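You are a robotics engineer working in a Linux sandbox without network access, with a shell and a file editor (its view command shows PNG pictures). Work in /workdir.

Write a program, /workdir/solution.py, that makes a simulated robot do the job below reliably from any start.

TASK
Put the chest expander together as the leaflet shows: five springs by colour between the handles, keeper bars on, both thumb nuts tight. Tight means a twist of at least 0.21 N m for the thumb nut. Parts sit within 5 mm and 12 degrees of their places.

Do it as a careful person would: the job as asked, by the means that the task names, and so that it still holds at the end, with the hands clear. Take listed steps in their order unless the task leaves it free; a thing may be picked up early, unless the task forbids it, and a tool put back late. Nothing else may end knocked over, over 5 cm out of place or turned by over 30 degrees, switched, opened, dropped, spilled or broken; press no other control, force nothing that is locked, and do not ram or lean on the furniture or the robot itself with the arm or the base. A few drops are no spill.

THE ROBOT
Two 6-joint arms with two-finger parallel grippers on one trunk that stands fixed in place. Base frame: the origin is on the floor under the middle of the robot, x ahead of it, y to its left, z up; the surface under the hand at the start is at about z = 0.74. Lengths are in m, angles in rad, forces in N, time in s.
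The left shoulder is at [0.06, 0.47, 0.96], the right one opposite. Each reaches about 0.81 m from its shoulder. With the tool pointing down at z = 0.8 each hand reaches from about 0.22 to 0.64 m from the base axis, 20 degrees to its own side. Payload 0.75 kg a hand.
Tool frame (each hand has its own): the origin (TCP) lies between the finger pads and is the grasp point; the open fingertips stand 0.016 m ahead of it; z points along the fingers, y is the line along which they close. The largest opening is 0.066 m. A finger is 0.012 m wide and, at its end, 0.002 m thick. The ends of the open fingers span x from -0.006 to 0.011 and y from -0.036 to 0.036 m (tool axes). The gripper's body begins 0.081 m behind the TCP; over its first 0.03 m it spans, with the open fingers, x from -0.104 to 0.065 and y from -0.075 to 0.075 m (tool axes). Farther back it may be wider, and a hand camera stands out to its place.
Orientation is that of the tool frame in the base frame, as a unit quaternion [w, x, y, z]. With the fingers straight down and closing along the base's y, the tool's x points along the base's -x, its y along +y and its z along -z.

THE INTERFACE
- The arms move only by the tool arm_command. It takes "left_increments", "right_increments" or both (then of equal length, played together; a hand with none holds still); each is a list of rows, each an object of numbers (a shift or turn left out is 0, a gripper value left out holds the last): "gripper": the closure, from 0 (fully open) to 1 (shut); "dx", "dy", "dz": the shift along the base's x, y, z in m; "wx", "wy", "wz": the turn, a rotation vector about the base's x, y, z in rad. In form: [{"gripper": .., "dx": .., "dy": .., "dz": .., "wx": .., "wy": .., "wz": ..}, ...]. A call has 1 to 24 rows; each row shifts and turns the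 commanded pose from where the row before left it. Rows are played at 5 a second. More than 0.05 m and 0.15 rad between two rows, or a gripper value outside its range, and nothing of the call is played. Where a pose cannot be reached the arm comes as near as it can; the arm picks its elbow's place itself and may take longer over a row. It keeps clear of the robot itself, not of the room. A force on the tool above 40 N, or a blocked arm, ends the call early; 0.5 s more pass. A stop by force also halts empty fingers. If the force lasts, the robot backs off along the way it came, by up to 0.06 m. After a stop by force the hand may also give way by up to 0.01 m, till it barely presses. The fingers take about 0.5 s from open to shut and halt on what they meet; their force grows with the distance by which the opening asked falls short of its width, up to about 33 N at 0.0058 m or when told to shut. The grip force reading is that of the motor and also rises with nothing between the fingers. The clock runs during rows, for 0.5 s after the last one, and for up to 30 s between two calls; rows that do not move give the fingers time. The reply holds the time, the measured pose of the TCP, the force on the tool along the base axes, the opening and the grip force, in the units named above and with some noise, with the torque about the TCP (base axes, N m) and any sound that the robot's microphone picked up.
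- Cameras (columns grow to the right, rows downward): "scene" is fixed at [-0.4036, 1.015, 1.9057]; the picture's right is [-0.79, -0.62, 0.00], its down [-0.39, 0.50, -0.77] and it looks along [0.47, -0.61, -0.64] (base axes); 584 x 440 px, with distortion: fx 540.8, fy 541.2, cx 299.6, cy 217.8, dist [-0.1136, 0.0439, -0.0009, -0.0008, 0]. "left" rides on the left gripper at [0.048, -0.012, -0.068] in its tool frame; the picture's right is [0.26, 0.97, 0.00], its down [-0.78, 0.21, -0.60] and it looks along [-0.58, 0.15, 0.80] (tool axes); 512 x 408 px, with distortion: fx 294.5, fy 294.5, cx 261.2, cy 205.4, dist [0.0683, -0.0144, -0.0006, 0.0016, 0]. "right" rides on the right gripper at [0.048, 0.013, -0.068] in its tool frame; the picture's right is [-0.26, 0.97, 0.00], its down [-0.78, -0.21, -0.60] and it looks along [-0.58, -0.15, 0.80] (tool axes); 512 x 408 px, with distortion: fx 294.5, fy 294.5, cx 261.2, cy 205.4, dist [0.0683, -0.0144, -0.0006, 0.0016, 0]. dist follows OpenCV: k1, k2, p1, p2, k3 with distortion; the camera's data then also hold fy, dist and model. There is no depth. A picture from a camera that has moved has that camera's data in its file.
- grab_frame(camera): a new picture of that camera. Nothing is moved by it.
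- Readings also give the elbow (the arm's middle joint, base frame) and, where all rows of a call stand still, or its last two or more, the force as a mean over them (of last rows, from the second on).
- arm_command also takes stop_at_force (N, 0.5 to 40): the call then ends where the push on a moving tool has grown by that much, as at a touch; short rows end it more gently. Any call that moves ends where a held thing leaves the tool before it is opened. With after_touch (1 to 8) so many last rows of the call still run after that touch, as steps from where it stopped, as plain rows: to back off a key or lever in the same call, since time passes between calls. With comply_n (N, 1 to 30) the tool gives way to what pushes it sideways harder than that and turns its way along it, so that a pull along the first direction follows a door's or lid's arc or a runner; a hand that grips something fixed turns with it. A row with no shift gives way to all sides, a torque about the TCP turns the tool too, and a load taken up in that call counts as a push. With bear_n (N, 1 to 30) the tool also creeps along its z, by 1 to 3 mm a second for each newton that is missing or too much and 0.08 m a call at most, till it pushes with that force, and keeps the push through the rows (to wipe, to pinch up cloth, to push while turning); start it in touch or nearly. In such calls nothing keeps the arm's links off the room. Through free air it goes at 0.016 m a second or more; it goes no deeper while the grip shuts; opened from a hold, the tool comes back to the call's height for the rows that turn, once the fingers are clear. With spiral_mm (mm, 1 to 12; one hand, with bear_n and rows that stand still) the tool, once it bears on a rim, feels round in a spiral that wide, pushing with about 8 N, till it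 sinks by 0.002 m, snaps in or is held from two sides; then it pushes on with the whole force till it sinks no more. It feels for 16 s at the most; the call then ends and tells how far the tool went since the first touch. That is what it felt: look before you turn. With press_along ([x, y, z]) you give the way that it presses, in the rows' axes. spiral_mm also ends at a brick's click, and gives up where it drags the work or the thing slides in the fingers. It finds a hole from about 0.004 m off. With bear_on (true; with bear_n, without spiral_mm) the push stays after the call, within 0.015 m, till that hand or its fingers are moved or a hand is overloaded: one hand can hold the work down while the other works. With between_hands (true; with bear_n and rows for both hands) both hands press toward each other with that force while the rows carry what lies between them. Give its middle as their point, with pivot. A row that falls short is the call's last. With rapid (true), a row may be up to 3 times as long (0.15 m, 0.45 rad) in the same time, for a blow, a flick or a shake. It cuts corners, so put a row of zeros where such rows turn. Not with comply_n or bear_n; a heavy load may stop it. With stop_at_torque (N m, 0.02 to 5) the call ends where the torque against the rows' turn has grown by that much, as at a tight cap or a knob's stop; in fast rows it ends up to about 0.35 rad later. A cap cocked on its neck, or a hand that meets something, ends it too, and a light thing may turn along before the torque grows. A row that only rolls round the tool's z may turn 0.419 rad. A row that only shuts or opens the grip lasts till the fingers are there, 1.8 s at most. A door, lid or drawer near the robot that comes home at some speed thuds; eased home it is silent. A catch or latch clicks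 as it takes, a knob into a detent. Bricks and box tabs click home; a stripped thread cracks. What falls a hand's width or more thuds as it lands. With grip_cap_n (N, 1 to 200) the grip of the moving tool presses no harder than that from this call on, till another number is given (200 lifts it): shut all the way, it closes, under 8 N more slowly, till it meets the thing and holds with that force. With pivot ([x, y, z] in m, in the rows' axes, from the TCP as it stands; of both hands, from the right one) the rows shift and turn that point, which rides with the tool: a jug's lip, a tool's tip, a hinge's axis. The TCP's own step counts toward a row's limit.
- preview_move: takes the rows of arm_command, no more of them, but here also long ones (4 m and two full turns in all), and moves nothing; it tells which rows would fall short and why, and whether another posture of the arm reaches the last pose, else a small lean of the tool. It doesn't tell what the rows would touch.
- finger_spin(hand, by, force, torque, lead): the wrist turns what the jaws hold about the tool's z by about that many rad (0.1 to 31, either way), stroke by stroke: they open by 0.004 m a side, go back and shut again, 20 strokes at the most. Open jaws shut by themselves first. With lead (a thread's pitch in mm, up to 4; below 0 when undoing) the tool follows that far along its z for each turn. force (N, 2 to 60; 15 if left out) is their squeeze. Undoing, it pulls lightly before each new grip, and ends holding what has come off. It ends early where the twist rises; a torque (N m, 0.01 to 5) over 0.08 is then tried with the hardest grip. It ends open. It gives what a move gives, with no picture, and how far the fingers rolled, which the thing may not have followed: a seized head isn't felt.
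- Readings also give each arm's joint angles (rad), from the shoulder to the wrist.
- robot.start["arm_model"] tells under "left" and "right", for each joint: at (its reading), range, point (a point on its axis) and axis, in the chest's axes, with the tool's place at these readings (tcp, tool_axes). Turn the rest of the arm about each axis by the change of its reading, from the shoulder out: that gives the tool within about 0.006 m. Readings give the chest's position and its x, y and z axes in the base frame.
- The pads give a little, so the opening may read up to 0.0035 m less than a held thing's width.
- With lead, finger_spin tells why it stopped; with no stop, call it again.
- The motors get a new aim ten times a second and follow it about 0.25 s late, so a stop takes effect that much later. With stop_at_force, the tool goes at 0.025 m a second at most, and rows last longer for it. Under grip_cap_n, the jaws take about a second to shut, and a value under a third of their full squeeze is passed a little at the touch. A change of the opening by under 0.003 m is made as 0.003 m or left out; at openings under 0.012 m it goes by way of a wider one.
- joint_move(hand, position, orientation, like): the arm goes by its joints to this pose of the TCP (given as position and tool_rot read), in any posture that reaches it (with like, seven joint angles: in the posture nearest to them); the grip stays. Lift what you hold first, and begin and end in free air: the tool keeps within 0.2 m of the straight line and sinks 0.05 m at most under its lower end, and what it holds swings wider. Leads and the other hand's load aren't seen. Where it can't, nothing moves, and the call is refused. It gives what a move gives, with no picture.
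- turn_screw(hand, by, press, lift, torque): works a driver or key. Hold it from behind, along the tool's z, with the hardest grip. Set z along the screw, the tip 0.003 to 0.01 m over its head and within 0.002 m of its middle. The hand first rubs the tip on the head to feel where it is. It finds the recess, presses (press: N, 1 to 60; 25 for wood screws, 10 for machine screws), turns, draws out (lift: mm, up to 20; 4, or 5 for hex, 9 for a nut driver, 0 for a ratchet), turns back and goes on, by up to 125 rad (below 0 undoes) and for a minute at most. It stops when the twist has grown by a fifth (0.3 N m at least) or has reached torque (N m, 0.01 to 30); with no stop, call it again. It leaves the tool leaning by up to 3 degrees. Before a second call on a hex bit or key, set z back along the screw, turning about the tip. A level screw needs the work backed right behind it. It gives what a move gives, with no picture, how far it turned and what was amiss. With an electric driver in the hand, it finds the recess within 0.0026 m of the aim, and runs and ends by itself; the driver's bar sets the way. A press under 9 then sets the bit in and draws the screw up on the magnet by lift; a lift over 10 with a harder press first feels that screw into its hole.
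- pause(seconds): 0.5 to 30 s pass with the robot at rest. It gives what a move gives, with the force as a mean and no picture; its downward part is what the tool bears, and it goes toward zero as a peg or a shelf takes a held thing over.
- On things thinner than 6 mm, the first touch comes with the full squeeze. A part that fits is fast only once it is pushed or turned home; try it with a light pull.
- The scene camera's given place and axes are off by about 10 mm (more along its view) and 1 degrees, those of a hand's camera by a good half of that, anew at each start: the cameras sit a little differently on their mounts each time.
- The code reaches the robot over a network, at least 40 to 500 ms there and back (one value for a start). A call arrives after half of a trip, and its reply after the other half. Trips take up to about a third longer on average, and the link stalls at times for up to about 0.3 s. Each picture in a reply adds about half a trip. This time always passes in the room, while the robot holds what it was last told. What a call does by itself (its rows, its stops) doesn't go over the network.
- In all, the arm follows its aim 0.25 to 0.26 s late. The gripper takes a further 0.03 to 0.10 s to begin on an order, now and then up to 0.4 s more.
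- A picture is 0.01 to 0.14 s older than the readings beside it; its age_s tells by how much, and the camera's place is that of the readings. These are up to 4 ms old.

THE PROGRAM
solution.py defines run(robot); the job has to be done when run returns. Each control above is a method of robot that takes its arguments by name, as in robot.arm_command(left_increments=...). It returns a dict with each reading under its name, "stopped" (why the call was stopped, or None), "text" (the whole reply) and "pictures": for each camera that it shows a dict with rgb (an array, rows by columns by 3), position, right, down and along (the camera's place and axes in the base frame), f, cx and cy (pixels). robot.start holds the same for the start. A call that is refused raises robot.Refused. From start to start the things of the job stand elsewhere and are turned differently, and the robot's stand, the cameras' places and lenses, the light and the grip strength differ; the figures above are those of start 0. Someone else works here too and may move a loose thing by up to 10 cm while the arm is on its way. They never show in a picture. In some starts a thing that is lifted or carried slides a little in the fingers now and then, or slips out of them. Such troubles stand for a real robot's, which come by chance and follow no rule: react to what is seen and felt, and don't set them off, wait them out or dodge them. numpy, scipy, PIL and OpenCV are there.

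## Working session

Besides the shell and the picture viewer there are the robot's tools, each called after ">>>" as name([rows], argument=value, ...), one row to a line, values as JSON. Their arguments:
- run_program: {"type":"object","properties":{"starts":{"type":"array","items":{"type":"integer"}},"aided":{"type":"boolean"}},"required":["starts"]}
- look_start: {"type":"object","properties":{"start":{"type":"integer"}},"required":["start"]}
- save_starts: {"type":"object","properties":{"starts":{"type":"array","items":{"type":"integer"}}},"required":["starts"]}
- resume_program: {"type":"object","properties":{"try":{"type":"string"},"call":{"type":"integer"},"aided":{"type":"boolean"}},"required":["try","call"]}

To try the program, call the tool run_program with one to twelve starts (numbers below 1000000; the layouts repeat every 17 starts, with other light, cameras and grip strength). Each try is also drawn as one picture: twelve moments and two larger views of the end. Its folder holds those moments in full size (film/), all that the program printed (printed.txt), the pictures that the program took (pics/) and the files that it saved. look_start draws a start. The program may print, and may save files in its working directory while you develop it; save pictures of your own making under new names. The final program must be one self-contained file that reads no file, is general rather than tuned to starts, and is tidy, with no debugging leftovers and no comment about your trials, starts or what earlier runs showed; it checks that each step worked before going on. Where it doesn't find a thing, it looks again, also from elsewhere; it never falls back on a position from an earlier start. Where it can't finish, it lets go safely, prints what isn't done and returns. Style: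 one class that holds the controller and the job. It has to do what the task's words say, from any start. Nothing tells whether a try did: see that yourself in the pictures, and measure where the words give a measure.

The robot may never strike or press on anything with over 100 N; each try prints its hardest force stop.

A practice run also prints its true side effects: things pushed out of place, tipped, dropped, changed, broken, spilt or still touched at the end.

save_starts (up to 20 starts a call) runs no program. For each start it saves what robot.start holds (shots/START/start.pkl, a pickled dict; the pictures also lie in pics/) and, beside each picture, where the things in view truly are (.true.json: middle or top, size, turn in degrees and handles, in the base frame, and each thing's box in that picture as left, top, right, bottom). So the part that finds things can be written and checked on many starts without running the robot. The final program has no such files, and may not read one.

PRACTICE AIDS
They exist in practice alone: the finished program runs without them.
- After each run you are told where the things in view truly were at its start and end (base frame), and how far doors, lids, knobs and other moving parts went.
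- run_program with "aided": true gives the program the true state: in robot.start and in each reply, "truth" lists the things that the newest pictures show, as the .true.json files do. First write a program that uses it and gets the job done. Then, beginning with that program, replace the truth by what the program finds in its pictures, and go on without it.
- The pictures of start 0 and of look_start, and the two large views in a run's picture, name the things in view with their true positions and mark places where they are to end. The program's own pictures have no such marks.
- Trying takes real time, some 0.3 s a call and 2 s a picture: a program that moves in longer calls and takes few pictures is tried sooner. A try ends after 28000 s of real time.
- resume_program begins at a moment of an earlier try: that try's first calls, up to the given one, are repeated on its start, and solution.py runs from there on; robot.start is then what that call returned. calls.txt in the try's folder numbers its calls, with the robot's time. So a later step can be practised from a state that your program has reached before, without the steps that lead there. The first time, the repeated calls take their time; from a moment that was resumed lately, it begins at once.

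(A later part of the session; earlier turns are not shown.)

>>> run_program(starts=[3,5,6,8,10,11], aided=true)

```text
start 3: the program ran to its end; ended at 44 s after 45 calls; force stops 0; side effects: none; picture: runs/007_start3/film.png
truly, at the start (base frame, m): expander handle middle [0.464, 0.078, 0.756], turned -83.0 degrees; expander handle middle [0.365, 0.246, 0.764], turned 89.0 degrees; yellow expander spring middle [0.461, -0.386, 0.759], turned -4.0 degrees; blue expander spring middle [0.464, -0.344, 0.759], turned -4.0 degrees; red expander spring middle [0.469, -0.531, 0.755], turned 171.0 degrees; blue expander spring middle [0.455, -0.47, 0.759], turned -4.0 degrees; yellow expander spring middle [0.458, -0.428, 0.759], turned -4.0 degrees; keeper bar middle [0.485, 0.279, 0.752], turned -1.0 degrees; keeper bar middle [0.54, 0.279, 0.752], turned -1.0 degrees; thumb nut middle [0.326, 0.353, 0.755], turned -91.0 degrees; thumb nut middle [0.401, 0.352, 0.755], turned -91.0 degrees; expander parts board middle [0.425, 0.28, 0.744], turned -91.0 degrees; expander spring board middle [0.458, -0.428, 0.749], turned -94.0 degrees
truly, at the end (base frame, m): expander handle middle [0.464, 0.078, 0.756], turned -83.0 degrees; expander handle middle [0.365, 0.246, 0.764], turned 89.0 degrees; yellow expander spring middle [0.461, -0.386, 0.759], turned -4.0 degrees; blue expander spring middle [0.464, -0.344, 0.759], turned -4.0 degrees; red expander spring middle [0.469, -0.531, 0.755], turned 171.0 degrees; blue expander spring middle [0.455, -0.47, 0.759], turned -4.0 degrees; yellow expander spring middle [0.458, -0.428, 0.759], turned -4.0 degrees; keeper bar middle [0.485, 0.279, 0.752], turned -1.0 degrees; keeper bar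 middle [0.54, 0.279, 0.752], turned -1.0 degrees; thumb nut middle [0.326, 0.353, 0.755], turned -91.0 degrees; expander parts board middle [0.425, 0.28, 0.744], turned -91.0 degrees; expander leaflet middle [0.719, -0.052, 0.873], turned -86.0 degrees; expander spring board middle [0.458, -0.428, 0.749], turned -94.0 degrees; washing basket middle [0.76, 0.427, 0.785], turned 180.0 degrees; white t-shirt middle [0.772, 0.42, 0.781], its own corners (two of the hem, then the upper outer ends) [[0.776, 0.5, 0.745], [0.795, 0.42, 0.745], [0.671, 0.403, 0.745], [0.843, 0.478, 0.747]], the middle of its top edge [0.712, 0.335, 0.746], 16% lying open

start 5: the program ran to its end; ended at 44 s after 45 calls; force stops 0; side effects: none; picture: runs/007_start5/film.png
truly, at the start (base frame, m): expander handle middle [0.422, 0.124, 0.756], turned -109.0 degrees; expander handle middle [0.37, 0.303, 0.764], turned 86.0 degrees; yellow expander spring middle [0.431, -0.322, 0.759], turned -6.0 degrees; blue expander spring middle [0.427, -0.27, 0.759], turned -11.0 degrees; red expander spring middle [0.418, -0.448, 0.759], turned -6.0 degrees; blue expander spring middle [0.423, -0.406, 0.759], turned -6.0 degrees; yellow expander spring middle [0.427, -0.364, 0.759], turned -6.0 degrees; keeper bar middle [0.493, 0.328, 0.752], turned -4.0 degrees; keeper bar middle [0.548, 0.324, 0.752], turned -4.0 degrees; thumb nut middle [0.339, 0.412, 0.755], turned -94.0 degrees; thumb nut middle [0.414, 0.407, 0.755], turned -94.0 degrees; expander spring board middle [0.427, -0.364, 0.749], turned -96.0 degrees; expander parts board middle [0.433, 0.333, 0.744], turned -94.0 degrees
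truly, at the end (base frame, m): expander handle middle [0.341, 0.101, 0.756], turned -109.0 degrees; expander handle middle [0.37, 0.303, 0.764], turned 86.0 degrees; yellow expander spring middle [0.431, -0.322, 0.759], turned -6.0 degrees; blue expander spring middle [0.427, -0.27, 0.759], turned -11.0 degrees; red expander spring middle [0.418, -0.448, 0.759], turned -6.0 degrees; blue expander spring middle [0.423, -0.406, 0.759], turned -6.0 degrees; yellow expander spring middle [0.427, -0.364, 0.759], turned -6.0 degrees; keeper bar middle [0.493, 0.328, 0.752], turned -4.0 degrees; keeper bar middle [0.548, 0.324, 0.752], turned -4.0 degrees; thumb nut middle [0.339, 0.412, 0.755], turned -94.0 degrees; thumb nut middle [0.414, 0.407, 0.755], turned -94.0 degrees; expander parts board middle [0.433, 0.333, 0.744], turned -94.0 degrees; expander leaflet middle [0.703, 0.003, 0.873], turned -89.0 degrees; expander spring board middle [0.427, -0.364, 0.749], turned -96.0 degrees

start 6: the program ran to its end; ended at 47 s after 45 calls; force stops 0; side effects: none; picture: runs/007_start6/film.png
truly, at the start (base frame, m): expander handle middle [0.568, 0.187, 0.756], turned -92.0 degrees; expander handle middle [0.529, 0.347, 0.764], turned 90.0 degrees; yellow expander spring middle [0.56, -0.267, 0.759], turned 7.0 degrees; blue expander spring middle [0.555, -0.226, 0.759], turned 7.0 degrees; red expander spring middle [0.574, -0.393, 0.759], turned 7.0 degrees; blue expander spring middle [0.57, -0.351, 0.759], turned 7.0 degrees; yellow expander spring middle [0.565, -0.309, 0.759], turned 7.0 degrees; keeper bar middle [0.649, 0.382, 0.752], turned 0.0 degrees; keeper bar middle [0.704, 0.382, 0.752], turned 0.0 degrees; thumb nut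 middle [0.489, 0.454, 0.755], turned -90.0 degrees; thumb nut middle [0.574, 0.457, 0.755], turned -94.0 degrees; expander spring board middle [0.565, -0.309, 0.749], turned -83.0 degrees
truly, at the end (base frame, m): expander handle middle [0.568, 0.187, 0.756], turned -92.0 degrees; expander handle middle [0.529, 0.347, 0.764], turned 90.0 degrees; yellow expander spring middle [0.56, -0.267, 0.759], turned 7.0 degrees; blue expander spring middle [0.555, -0.226, 0.759], turned 7.0 degrees; red expander spring middle [0.574, -0.393, 0.759], turned 7.0 degrees; blue expander spring middle [0.57, -0.351, 0.759], turned 7.0 degrees; yellow expander spring middle [0.565, -0.309, 0.759], turned 7.0 degrees; keeper bar middle [0.649, 0.382, 0.752], turned 0.0 degrees; keeper bar middle [0.704, 0.382, 0.752], turned 0.0 degrees; thumb nut middle [0.574, 0.457, 0.755], turned -94.0 degrees; expander parts board middle [0.589, 0.382, 0.744], turned -90.0 degrees; expander leaflet middle [0.89, 0.101, 0.873], turned -78.0 degrees

start 8: the program ran to its end; ended at 62 s after 45 calls; force stops 0; side effects: none; picture: runs/007_start8/film.png
truly, at the start (base frame, m): expander handle middle [0.532, 0.216, 0.756], turned -57.0 degrees; expander handle middle [0.447, 0.396, 0.764], turned 113.0 degrees; yellow expander spring middle [0.554, -0.237, 0.759], turned 9.0 degrees; blue expander spring middle [0.547, -0.195, 0.759], turned 9.0 degrees; red expander spring middle [0.573, -0.361, 0.759], turned 9.0 degrees; blue expander spring middle [0.567, -0.32, 0.759], turned 9.0 degrees; yellow expander spring middle [0.56, -0.278, 0.759], turned 9.0 degrees; keeper bar middle [0.59, 0.43, 0.752], turned 0.0 degrees; keeper bar middle [0.645, 0.43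, 0.752], turned 0.0 degrees; thumb nut middle [0.43, 0.519, 0.755], turned 127.0 degrees; thumb nut middle [0.505, 0.502, 0.755], turned -90.0 degrees; expander spring board middle [0.56, -0.278, 0.749], turned -81.0 degrees; expander parts board middle [0.53, 0.43, 0.744], turned -90.0 degrees
truly, at the end (base frame, m): expander handle middle [0.532, 0.216, 0.756], turned -57.0 degrees; expander handle middle [0.447, 0.396, 0.764], turned 113.0 degrees; yellow expander spring middle [0.554, -0.237, 0.759], turned 9.0 degrees; blue expander spring middle [0.547, -0.195, 0.759], turned 9.0 degrees; red expander spring middle [0.573, -0.361, 0.759], turned 9.0 degrees; blue expander spring middle [0.567, -0.32, 0.759], turned 9.0 degrees; yellow expander spring middle [0.56, -0.278, 0.759], turned 9.0 degrees; keeper bar middle [0.59, 0.43, 0.752], turned 0.0 degrees; keeper bar middle [0.645, 0.43, 0.752], turned 0.0 degrees; thumb nut middle [0.43, 0.519, 0.755], turned 127.0 degrees; thumb nut middle [0.505, 0.502, 0.755], turned -90.0 degrees; expander parts board middle [0.53, 0.43, 0.744], turned -90.0 degrees; expander leaflet middle [0.799, 0.091, 0.873], turned -87.0 degrees; expander spring board middle [0.56, -0.278, 0.749], turned -81.0 degrees

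start 10: the program ran to its end; ended at 54 s after 45 calls; force stops 0; side effects: none; picture: runs/007_start10/film.png
truly, at the start (base frame, m): expander handle middle [0.49, 0.227, 0.756], turned -83.0 degrees; expander handle middle [0.465, 0.4, 0.764], turned 95.0 degrees; yellow expander spring middle [0.541, -0.232, 0.759], turned -17.0 degrees; blue expander spring middle [0.554, -0.192, 0.759], turned -17.0 degrees; red expander spring middle [0.505, -0.353, 0.759], turned -17.0 degrees; blue expander spring middle [0.517, -0.313, 0.759], turned -17.0 degrees; yellow expander spring middle [0.529, -0.273, 0.759], turned -17.0 degrees; keeper bar middle [0.581, 0.446, 0.752], turned 5.0 degrees; keeper bar middle [0.636, 0.451, 0.752], turned 5.0 degrees; thumb nut middle [0.415, 0.502, 0.755], turned -85.0 degrees; thumb nut middle [0.484, 0.519, 0.755], turned 35.0 degrees; expander spring board middle [0.529, -0.273, 0.749], turned -107.0 degrees
truly, at the end (base frame, m): expander handle middle [0.49, 0.227, 0.756], turned -83.0 degrees; expander handle middle [0.465, 0.4, 0.764], turned 95.0 degrees; yellow expander spring middle [0.541, -0.232, 0.759], turned -17.0 degrees; blue expander spring middle [0.554, -0.192, 0.759], turned -17.0 degrees; red expander spring middle [0.505, -0.353, 0.759], turned -17.0 degrees; blue expander spring middle [0.517, -0.313, 0.759], turned -17.0 degrees; yellow expander spring middle [0.529, -0.273, 0.759], turned -17.0 degrees; keeper bar middle [0.581, 0.446, 0.752], turned 5.0 degrees; keeper bar middle [0.636, 0.451, 0.752], turned 5.0 degrees; thumb nut middle [0.415, 0.502, 0.755], turned -85.0 degrees; thumb nut middle [0.484, 0.519, 0.755], turned 35.0 degrees; expander parts board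 middle [0.522, 0.44, 0.744], turned -85.0 degrees; expander leaflet middle [0.843, 0.13, 0.873], turned -87.0 degrees; expander spring board middle [0.529, -0.273, 0.749], turned -107.0 degrees

start 11: the program ran to its end; ended at 52 s after 45 calls; force stops 0; side effects: none; picture: runs/007_start11/film.png
truly, at the start (base frame, m): expander handle middle [0.572, 0.19, 0.756], turned -96.0 degrees; expander handle middle [0.545, 0.359, 0.764], turned 4.0 degrees; yellow expander spring middle [0.64, -0.273, 0.759], turned 1.0 degrees; blue expander spring middle [0.639, -0.231, 0.759], turned 1.0 degrees; red expander spring middle [0.643, -0.399, 0.759], turned 1.0 degrees; blue expander spring middle [0.642, -0.357, 0.759], turned 1.0 degrees; yellow expander spring middle [0.641, -0.315, 0.759], turned 1.0 degrees; keeper bar middle [0.647, 0.399, 0.752], turned 3.0 degrees; keeper bar middle [0.702, 0.402, 0.752], turned 3.0 degrees; thumb nut middle [0.483, 0.462, 0.755], turned -87.0 degrees; thumb nut middle [0.558, 0.466, 0.755], turned -87.0 degrees
truly, at the end (base frame, m): expander handle middle [0.572, 0.19, 0.756], turned -96.0 degrees; expander handle middle [0.545, 0.359, 0.764], turned 4.0 degrees; yellow expander spring middle [0.64, -0.273, 0.759], turned 1.0 degrees; blue expander spring middle [0.639, -0.231, 0.759], turned 1.0 degrees; red expander spring middle [0.643, -0.399, 0.759], turned 1.0 degrees; blue expander spring middle [0.642, -0.357, 0.759], turned 1.0 degrees; yellow expander spring middle [0.641, -0.315, 0.759], turned 1.0 degrees; keeper bar middle [0.647, 0.399, 0.752], turned 3.0 degrees; keeper bar middle [0.702, 0.402, 0.752], turned 3.0 degrees; thumb nut middle [0.483, 0.462, 0.755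], turned -87.0 degrees; thumb nut middle [0.558, 0.466, 0.755], turned -87.0 degrees; expander parts board middle [0.587, 0.396, 0.744], turned -87.0 degrees; expander leaflet middle [0.87, 0.091, 0.873], turned -89.0 degrees
```

```bash
cd /workdir; ls; ls runs; cat kin.py; cat devlib.py; cat vis0.py
```

```text
ba.py
ba_init.py
ba_show.py
devlib.py
ffit.py
ffit2.py
kerr.py
kerr2.py
kin.py
mont.py
pics
plot.py
runs
shots
solution.py
start0
tmp
vis0.py
002_start0
003_start0
004_start0
004_start2
005_start2
006_start2
007_start10
007_start11
007_start3
007_start5
007_start6
007_start8
import numpy as np
from scipy.spatial.transform import Rotation as Rot
JI=[0,1,3,4,5,6]
def rv(w): return Rot.from_rotvec(w).as_matrix()
def vr(R): return Rot.from_matrix(R).as_rotvec()
class Kin:
    def __init__(s,start,h):
        m=start['arm_model'][h]; c=np.array(start['chest position']); A=np.array(start['chest axes']).T
        s.at=np.array(m['at'])[JI]; s.rng=np.array(m['range'])[JI]
        s.pt=np.array(m['point'])[JI]@A.T+c; ax=np.array(m['axis'])[JI]@A.T; s.ax=ax/np.linalg.norm(ax,axis=1)[:,None]
        s.p0=A@np.array(m['tcp'])+c; s.R0=Rot.from_matrix(A@np.array(m['tool_axes']).T).as_matrix()
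    def fk(s,q,jac=False):
        R=np.eye(3);t=np.zeros(3);P=[];X=[]
        for i in range(6):
            P.append(R@s.pt[i]+t);X.append(R@s.ax[i])
            Ri=rv(s.ax[i]*(q[i]-s.at[i])); t=R@(s.pt[i]-Ri@s.pt[i])+t; R=R@Ri
        p=R@s.p0+t; Rt=R@s.R0
        if not jac: return p,Rt
        P=np.array(P);X=np.array(X)
        return p,Rt,np.vstack([np.cross(X,p-P).T,X.T]),P
    def ik(s,p,R,q):
        q=np.array(q,float)
        for _ in range(60):
            pp,RR,J,_=s.fk(q,True); e=np.r_[p-pp,vr(R@RR.T)]
            if np.abs(e).max()<1e-6: break
            dq=np.linalg.solve(J.T@J+1e-6*np.eye(6),J.T@e); dq*=min(1,0.3/np.abs(dq).max())
            q=np.clip(q+dq,s.rng[:,0],s.rng[:,1])
        return q,np.abs(e).max()<1e-4
import numpy as np, time, json, pickle
from scipy.spatial.transform import Rotation as Rot
JI=[0,1,3,4,5,6]
def rv(w): return Rot.from_rotvec(w).as_matrix()
def vr(R): return Rot.from_matrix(R).as_rotvec()
class Kin:
    def __init__(s,start,h):
        m=start['arm_model'][h]; c=np.array(start['chest position']); A=np.array(start['chest axes']).T
        s.at=np.array(m['at'])[JI]; s.rng=np.array(m['range'])[JI]
        s.pt=np.array(m['point'])[JI]@A.T+c; ax=np.array(m['axis'])[JI]@A.T; s.ax=ax/np.linalg.norm(ax,axis=1)[:,None]
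        s.p0=A@np.array(m['tcp'])+c; s.R0=Rot.from_matrix(A@np.array(m['tool_axes']).T).as_matrix()
    def fk(s,q,jac=False):
        R=np.eye(3);t=np.zeros(3);P=[];X=[]
        for i in range(6):
            P.append(R@s.pt[i]+t);X.append(R@s.ax[i])
            Ri=rv(s.ax[i]*(q[i]-s.at[i])); t=R@(s.pt[i]-Ri@s.pt[i])+t; R=R@Ri
        p=R@s.p0+t; Rt=R@s.R0
        if not jac: return p,Rt
        P=np.array(P);X=np.array(X)
        return p,Rt,np.vstack([np.cross(X,p-P).T,X.T]),P
    def ik(s,p,R,q):
        q=np.array(q,float)
        for _ in range(60):
            pp,RR,J,_=s.fk(q,True); e=np.r_[p-pp,vr(R@RR.T)]
            if np.abs(e).max()<1e-6: break
            dq=np.linalg.solve(J.T@J+1e-6*np.eye(6),J.T@e); dq*=min(1,0.3/np.abs(dq).max())
            q=np.clip(q+dq,s.rng[:,0],s.rng[:,1])
        return q,np.abs(e).max()<1e-4
def q2R(q): return Rot.from_quat([q[1],q[2],q[3],q[0]]).as_matrix()
DOWN=np.diag([-1.,1,-1])
def Rz(a): return rv([0,0,a])
def Ry(a): return rv([0,a,0])
def Rx(a): return rv([a,0,0])
D=np.radians
class Dev:
    def __init__(s,robot):
        s.r=robot; s.last=robot.start; s.log=[]; s.start=robot.start
        s.k={h:Kin(robot.start,h) for h in('left','right')}
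        s.cmd={h:s.pose(h) for h in('left','right')}
        s.qc={h:s.q(h) for h in('left','right')}
    def q(s,h): return np.array(s.last[h+'_joint angles'])[JI]
    def pose(s,h): return np.array(s.last[h+'_position']),q2R(s.last[h+'_tool_rot'])
    def move(s,h,p=None,R=None,g=None,step=0.04,astep=0.14,hold=0,quiet=False,**kw):
        p0,R0=s.cmd[h]
        p=p0 if p is None else np.array(p,float); R=R0 if R is None else R
        d=p-p0; w=vr(R@R0.T)
        n=max(1,int(np.ceil(max(np.linalg.norm(d)/step,np.linalg.norm(w)/astep))))
        q=s.qc[h]
        for i in range(1,n+1):
            q,ok=s.k[h].ik(p0+d*i/n,rv(w*i/n)@R0,q)
            if not ok or q[2]<0.15: print('UNREACHABLE',h,p,q.round(2)); return None
        row=dict(zip(('dx','dy','dz','wx','wy','wz'),map(float,np.r_[d,w]/n)))
        if g is not None: row['gripper']=g
        rows=[dict(row) for _ in range(n)]+[{'dx':0.0} for _ in range(hold)]
        for i in range(0,len(rows),24):
            s.last=s.r.arm_command(**{h+'_increments':rows[i:i+24]},**kw)
            if s.last['stopped']: print('STOP',s.last['stopped']); break
        s.cmd[h]=(p,R); s.qc[h]=q
        pm,Rm=s.pose(h)
        s.log.append(dict(kind='move',h=h,p=p,R=R,qc=q,r={k:v for k,v in s.last.items() if k not in('pictures',)}))
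        if not quiet: print(h,'cmd',p.round(4),'err mm',((pm-p)*1e3).round(1),'dq mrad',((s.q(h)-q)*1e3).round(0),'F',s.last[h+'_contact_force'],'w',s.last[h+'_grip_width'],s.last[h+'_gripper_force'],'t',s.last['clock'])
        return s.last
    def grab(s,c,tag=''):
        r=s.r.grab_frame(camera=c)
        s.log.append(dict(kind='pic',c=c,tag=tag,pic=r['pictures'][c],truth=r.get('truth'),r={k:v for k,v in s.last.items() if k not in('pictures',)}))
        return r['pictures'][c]
    def look(s,h,target,dist,R,pix=(261,130),tag='',**kw):
        sg=1 if h=='left' else -1
        Rc=np.array([[0.256*sg,0.967,0],[-0.776,0.206*sg,-0.597],[-0.577,0.153*sg,0.802]]).T
        ray=Rc@np.array([(pix[0]-261)/294.5,(pix[1]-205)/294.5,1]); ray/=np.linalg.norm(ray)
        p=np.array(target)-R@(ray*dist+np.array([0.048,-0.0125*sg,-0.0686]))
        if p[2]<0.80: print('LOW',p); return
        if s.move(h,p,R,**kw) is not None: s.grab(h,tag)
    def save(s): pickle.dump(dict(start=s.start,log=s.log),open('log.pkl','wb'))
"""Offline parametric models + edge measurement (development only)."""
import numpy as np, cv2
from scipy.spatial import ConvexHull
from scipy.spatial.transform import Rotation as Rot
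from types import SimpleNamespace as NS
def rv(w): return Rot.from_rotvec(w).as_matrix()
def vr(R): return Rot.from_matrix(R).as_rotvec()
def T_(R=None,p=(0,0,0)):
    T=np.eye(4); T[:3,3]=p
    if R is not None: T[:3,:3]=R
    return T
def inv(T): return T_(T[:3,:3].T,-T[:3,:3].T@T[:3,3])
def app(T,P): return np.asarray(P)@T[:3,:3].T+T[:3,3]
def planar(x,y,z,yaw): return T_(rv([0,0,yaw]),(x,y,z))
def dT(d): return T_(rv(d[3:]),d[:3])
def lT(T): return np.r_[T[:3,3],vr(T[:3,:3])]
def box(x0,x1,y0,y1,z0,z1): return np.array([[x,y,z] for x in(x0,x1) for y in(y0,y1) for z in(z0,z1)])
def bbox(x0,x1,y0,y1,z0,z1,b):
    return np.vstack([box(x0,x1,y0+b,y1-b,z0+b,z1-b),box(x0+b,x1-b,y0,y1,z0+b,z1-b),box(x0+b,x1-b,y0+b,y1-b,z0,z1)])
def lathe(axis,c,prof,n=24):
    a=np.arange(n)*2*np.pi/n; out=[]
    for t,r in prof:
        P=np.zeros((n,3)); P[:,axis]=t; P[:,(axis+1)%3]=r*np.cos(a); P[:,(axis+2)%3]=r*np.sin(a); out.append(P+c)
    return np.vstack(out)
PAR=dict(bx0=-12,bx1=12,by=70,bz=12,bb=0.8,gx=-85,gz=13,gr=13,gr0=11,gr1=12.4,gy=60,cr=13,cy0=60,cy1=72,ay0=60,ay1=69,az0=11,az1=18,az2=6,
  pitch=28,pr=2.5,pz=22,pc=0.9,sr=3,sz=33,
  kx=70,ky=10,kz=9,kr=3.3,nr=13.8,nz=15,nz0=4,nh=3,
  sl=35,slr=7,cl=100,clr=6.7,ex=120,er=8,eh=4.2,et=1,nw=2.2,cone=107,
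  fa=8.87,fb=-1.12,ft=1.7,fc=16.69,fct=19.58,fd=-15.64,fdt=18,fz=16,fy=0,fsa=4.03)
def handle(p):
    p=NS(**p); S=[bbox(p.bx0,p.bx1,-p.by,p.by,0,p.bz,p.bb)]
    for s in(1,-1):
        S.append(lathe(1,[p.gx,0,p.gz],[(s*p.cy0,p.cr),(s*p.cy1,p.cr)]))
        S.append(np.array([[x,s*y,z] for y in(p.ay0,p.ay1) for x,z in((p.bx0+1,0.5),(p.bx0+1,p.az0),(p.gx+8,p.az1),(p.gx+8,p.az2))]))
    S.append(lathe(1,[p.gx,0,p.gz],[(-p.cy0,p.gr0),(-35,p.gr1),(0,p.gr),(35,p.gr1),(p.cy0,p.gr0)]))
    for k in(-2,-1,1,2): S.append(lathe(2,[0,k*p.pitch,0],[(p.bz,p.pr),(p.pz-1.5,p.pr),(p.pz,p.pr-p.pc)],16))
    S.append(lathe(2,[0,0,0],[(p.bz,p.sr),(p.sz-1,p.sr),(p.sz,p.sr-.8)],16))
    return S,[]
def keeper(p):
    p=NS(**p); return [box(-p.ky,p.ky,-p.kx,p.kx,0,p.kz)],[lathe(2,[0,k*p.pitch,0],[(p.kz,p.kr)],16) for k in range(-2,3)]
def nut(p):
    p=NS(**p); return [lathe(2,[0,0,0],[(p.nz0,p.nr),(p.nz,p.nr)])],[lathe(2,[0,0,0],[(p.nz,p.nh)],16)]
def spring(p):
    p=NS(**p); S=[lathe(0,[0,0,0],[(-p.sl,p.slr),(p.sl,p.slr)])]; C=[]
    for s in(1,-1):
        S.append(lathe(0,[0,0,0],[(s*p.sl,p.clr),(s*p.cl,p.clr),(s*p.cone,2.2)]))
        S.append(lathe(2,[s*p.ex,0,0],[(-p.et,p.er),(p.et,p.er)]))
        S.append(box(s*p.cone,s*(p.ex-p.er+.4),-p.nw,p.nw,-p.et,p.et))
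        C.append(lathe(2,[s*p.ex,0,0],[(p.et,p.eh)],16))
    return S,C
def finger(p,s):
    p=NS(**p)
    f=lambda z:(p.fz-z)/40
    V=[]
    for x0,x1,t,z,sl in((p.fa,p.fc,p.fct,-22,p.fsa),(p.fb,p.fd,p.fdt,-60,p.fsa)):
        V+=[[x0,s*p.fy,p.fz],[x0,s*p.ft,p.fz],[x0+(x1-x0)*f(z),s*(p.fy+sl*f(z)),z],[x0+(x1-x0)*f(z),s*(p.ft+(t-p.ft)*f(z)),z]]
    return [np.array(V)],[]
def boardm(p): return [box(-105,105,-145,145,0,8)],[]
class Model:
    def __init__(s,fn,par,spacing=2.0,crease=60):
        s.fn=fn; S,C=fn(par); rows=[]; s.planes=[]; off=0
        for si,V in enumerate(S):
            h=ConvexHull(V); eq=h.equations; s.planes.append(np.unique(eq.round(5),axis=0)*[1,1,1,1e-3])
            for i,nb in enumerate(h.neighbors):
                for k,j in enumerate(nb):
                    c=eq[i,:3]@eq[j,:3]
                    if j>i and c<0.9998:
                        a,b=np.delete(h.simplices[i],k); rows.append((a+off,b+off,eq[i,:3],eq[j,:3],c<np.cos(np.radians(crease)),si))
            off+=len(V)
        for ci,V in enumerate(C):
            for a in range(len(V)): rows.append((a+off,(a+1)%len(V)+off,np.array([0,0,1.]),np.array([0,0,1.]),True,100+ci))
            off+=len(V)
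        V=np.vstack(S+C); out=[]
        for a,b,n1,n2,sh,si in rows:
            L=np.linalg.norm(V[a]-V[b]); n=max(1,round(L/spacing))
            out+=[(a,b,(k+.5)/n,n1,n2,sh,L/n*1e-3,si) for k in range(n)]
        s.a,s.b,s.t,s.n1,s.n2,s.sharp,s.ds,s.sid=map(np.array,zip(*out))
        s.P=s.points(par); d=V[s.b]-V[s.a]; s.D=d/np.linalg.norm(d,axis=1)[:,None]
    def points(s,par):
        S,C=s.fn(par); V=np.vstack(S+C)*1e-3; return V[s.a]*(1-s.t[:,None])+V[s.b]*s.t[:,None]
    def facing(s,eye):
        v=eye-s.P; f1=(s.n1*v).sum(1)>0; f2=(s.n2*v).sum(1)>0
        return np.flatnonzero((f1!=f2)|(f1&s.sharp))
    def hides(s,eye,P,grow=-1.5e-4):
        d=P-eye; hit=np.zeros(len(P),bool)
        for pl in s.planes:
            num=-(pl[:,:3]@eye+pl[:,3]-grow); den=d@pl[:,:3].T
            t=num/np.where(np.abs(den)<1e-12,1e-12,den)
            t0=np.where(den<0,t,0).max(1); t1=np.where(den>=0,t,1).min(1)
            hit|=(np.maximum(t0,0)<np.minimum(t1,1))
        return hit
_maps={}
def view(pic):
    K=np.array([[pic['f'],0,pic['cx']],[0,pic['fy'],pic['cy']],[0,0,1]]); h,w=pic['rgb'].shape[:2]
    key=(pic['f'],w)
    if key not in _maps: _maps[key]=cv2.initUndistortRectifyMap(K,np.array(pic['dist']),None,K,(w,h),cv2.CV_32FC1)
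    mx,my=_maps[key]
    im=cv2.remap(pic['rgb'].astype(np.float32),mx,my,cv2.INTER_CUBIC,borderMode=cv2.BORDER_REPLICATE)
    ok=(mx>3)&(mx<w-4)&(my>2)&(my<h-3)
    b=cv2.GaussianBlur(im,(0,0),0.6)
    R=Rot.from_matrix(np.array([pic['right'],pic['down'],pic['along']]).T).as_matrix()
    return NS(K=K,im=im,ok=ok,gx=cv2.Scharr(b,-1,1,0)/32,gy=cv2.Scharr(b,-1,0,1)/32,T=T_(R,pic['position']))
def proj(v,Pc): return Pc[:,:2]/Pc[:,2:]*[v.K[0,0],v.K[1,1]]+v.K[:2,2]
def samples(v,items,k):
    """items: list of (model,T_cam_obj). visible samples of item k"""
    m,T=items[k]; idx=m.facing(inv(T)[:3,3]); Pc=app(T,m.P[idx]); g=Pc[:,2]>0.02; idx,Pc=idx[g],Pc[g]
    uv=proj(v,Pc); h,w=v.ok.shape; g=(uv[:,0]>2)&(uv[:,0]<w-3)&(uv[:,1]>2)&(uv[:,1]<h-3); idx,Pc,uv=idx[g],Pc[g],uv[g]
    g=v.ok[uv[:,1].round().astype(int),uv[:,0].round().astype(int)]; idx,Pc,uv=idx[g],Pc[g],uv[g]
    for m2,T2 in items:
        Ti=inv(T2); g=~m2.hides(Ti[:3,3],app(Ti,Pc)); idx,Pc,uv=idx[g],Pc[g],uv[g]
    t=proj(v,Pc+m.D[idx]@T[:3,:3].T*m.ds[idx,None])-uv; L=np.linalg.norm(t,axis=1)+1e-9
    return idx,Pc,uv,np.c_[-t[:,1],t[:,0]]/L[:,None],L
def profile(v,uv,n,R):
    s=np.arange(-R,R+.01,0.5); X=(uv[:,None,:]+s[None,:,None]*n[:,None,:]).astype(np.float32)
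    gx=cv2.remap(v.gx,X[...,0],X[...,1],cv2.INTER_CUBIC); gy=cv2.remap(v.gy,X[...,0],X[...,1],cv2.INTER_CUBIC)
    dn=np.linalg.norm(gx*n[:,0,None,None]+gy*n[:,1,None,None],axis=2); dt=np.linalg.norm(gy*n[:,0,None,None]-gx*n[:,1,None,None],axis=2)
    return s,dn,dt
def measure(v,uv,n,R,sig):
    s,dn,dt=profile(v,uv,n,R)
    c=dn[:,1:-1]; pk=(c>=dn[:,:-2])&(c>dn[:,2:])&(c>1.5*dt[:,1:-1])&(c>1.5)
    off=s[1:-1]+0.25*(dn[:,:-2]-dn[:,2:])/np.minimum(dn[:,:-2]-2*c+dn[:,2:],-1e-6)
    st=c/(c+8); sc=pk*st*np.exp(-0.5*(off/sig)**2); j=sc.argmax(1); i=np.arange(len(uv))
    return np.where(pk[i,j],off[i,j],0),(pk*st)[i,j]
def jac(v,Pc,n):
    """d(normal offset)/d(point in cam)"""
    z=Pc[:,2]; f=v.K[0,0]; return np.c_[n[:,0],n[:,1],-(n*Pc[:,:2]).sum(1)/z]*(f/z)[:,None]
def draw(v,items,scale=2,cols=None):
    im=cv2.resize(np.clip(v.im,0,255).astype(np.uint8),None,fx=scale,fy=scale,interpolation=cv2.INTER_CUBIC)
    for k in range(len(items)):
        _,_,uv,_,_=samples(v,items,k)
        for p in uv: im[int((p[1]+.5)*scale),int((p[0]+.5)*scale)]=(0,255,0)
    return im
def fingermask(p,s):
    S,_=finger(p,s)
    S.append(np.array([[x,s*y,z] for x0,x1,y0,y1,z in((-14,16,3.5,19,-19),(-22,29,5,27,-33),(-30,34,7,34,-50),(-40,34,9,42,-80)) for x in(x0,x1) for y in(y0,y1)],float))
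    return S,[]
FM={s:Model(lambda p,s=s:fingermask(p,s),PAR,10) for s in(1,-1)}
def maskfingers(v,M,w):
    h,wd=v.ok.shape; u,vv=np.meshgrid(np.arange(0,wd,2)+.5,np.arange(0,h,2)+.5)
    P=np.c_[(u.ravel()-v.K[0,2])/v.K[0,0],(vv.ravel()-v.K[1,2])/v.K[1,1],np.ones(u.size)]; hit=np.zeros(u.size,bool)
    for s in(1,-1):
        T=T_(p=(0,-s*w/2,0))@M; hit|=FM[s].hides(T[:3,3],app(T,P),grow=6e-4)
    v.ok=v.ok&~cv2.resize(hit.reshape(u.shape).astype(np.uint8),(wd,h),interpolation=cv2.INTER_NEAREST).astype(bool)
```

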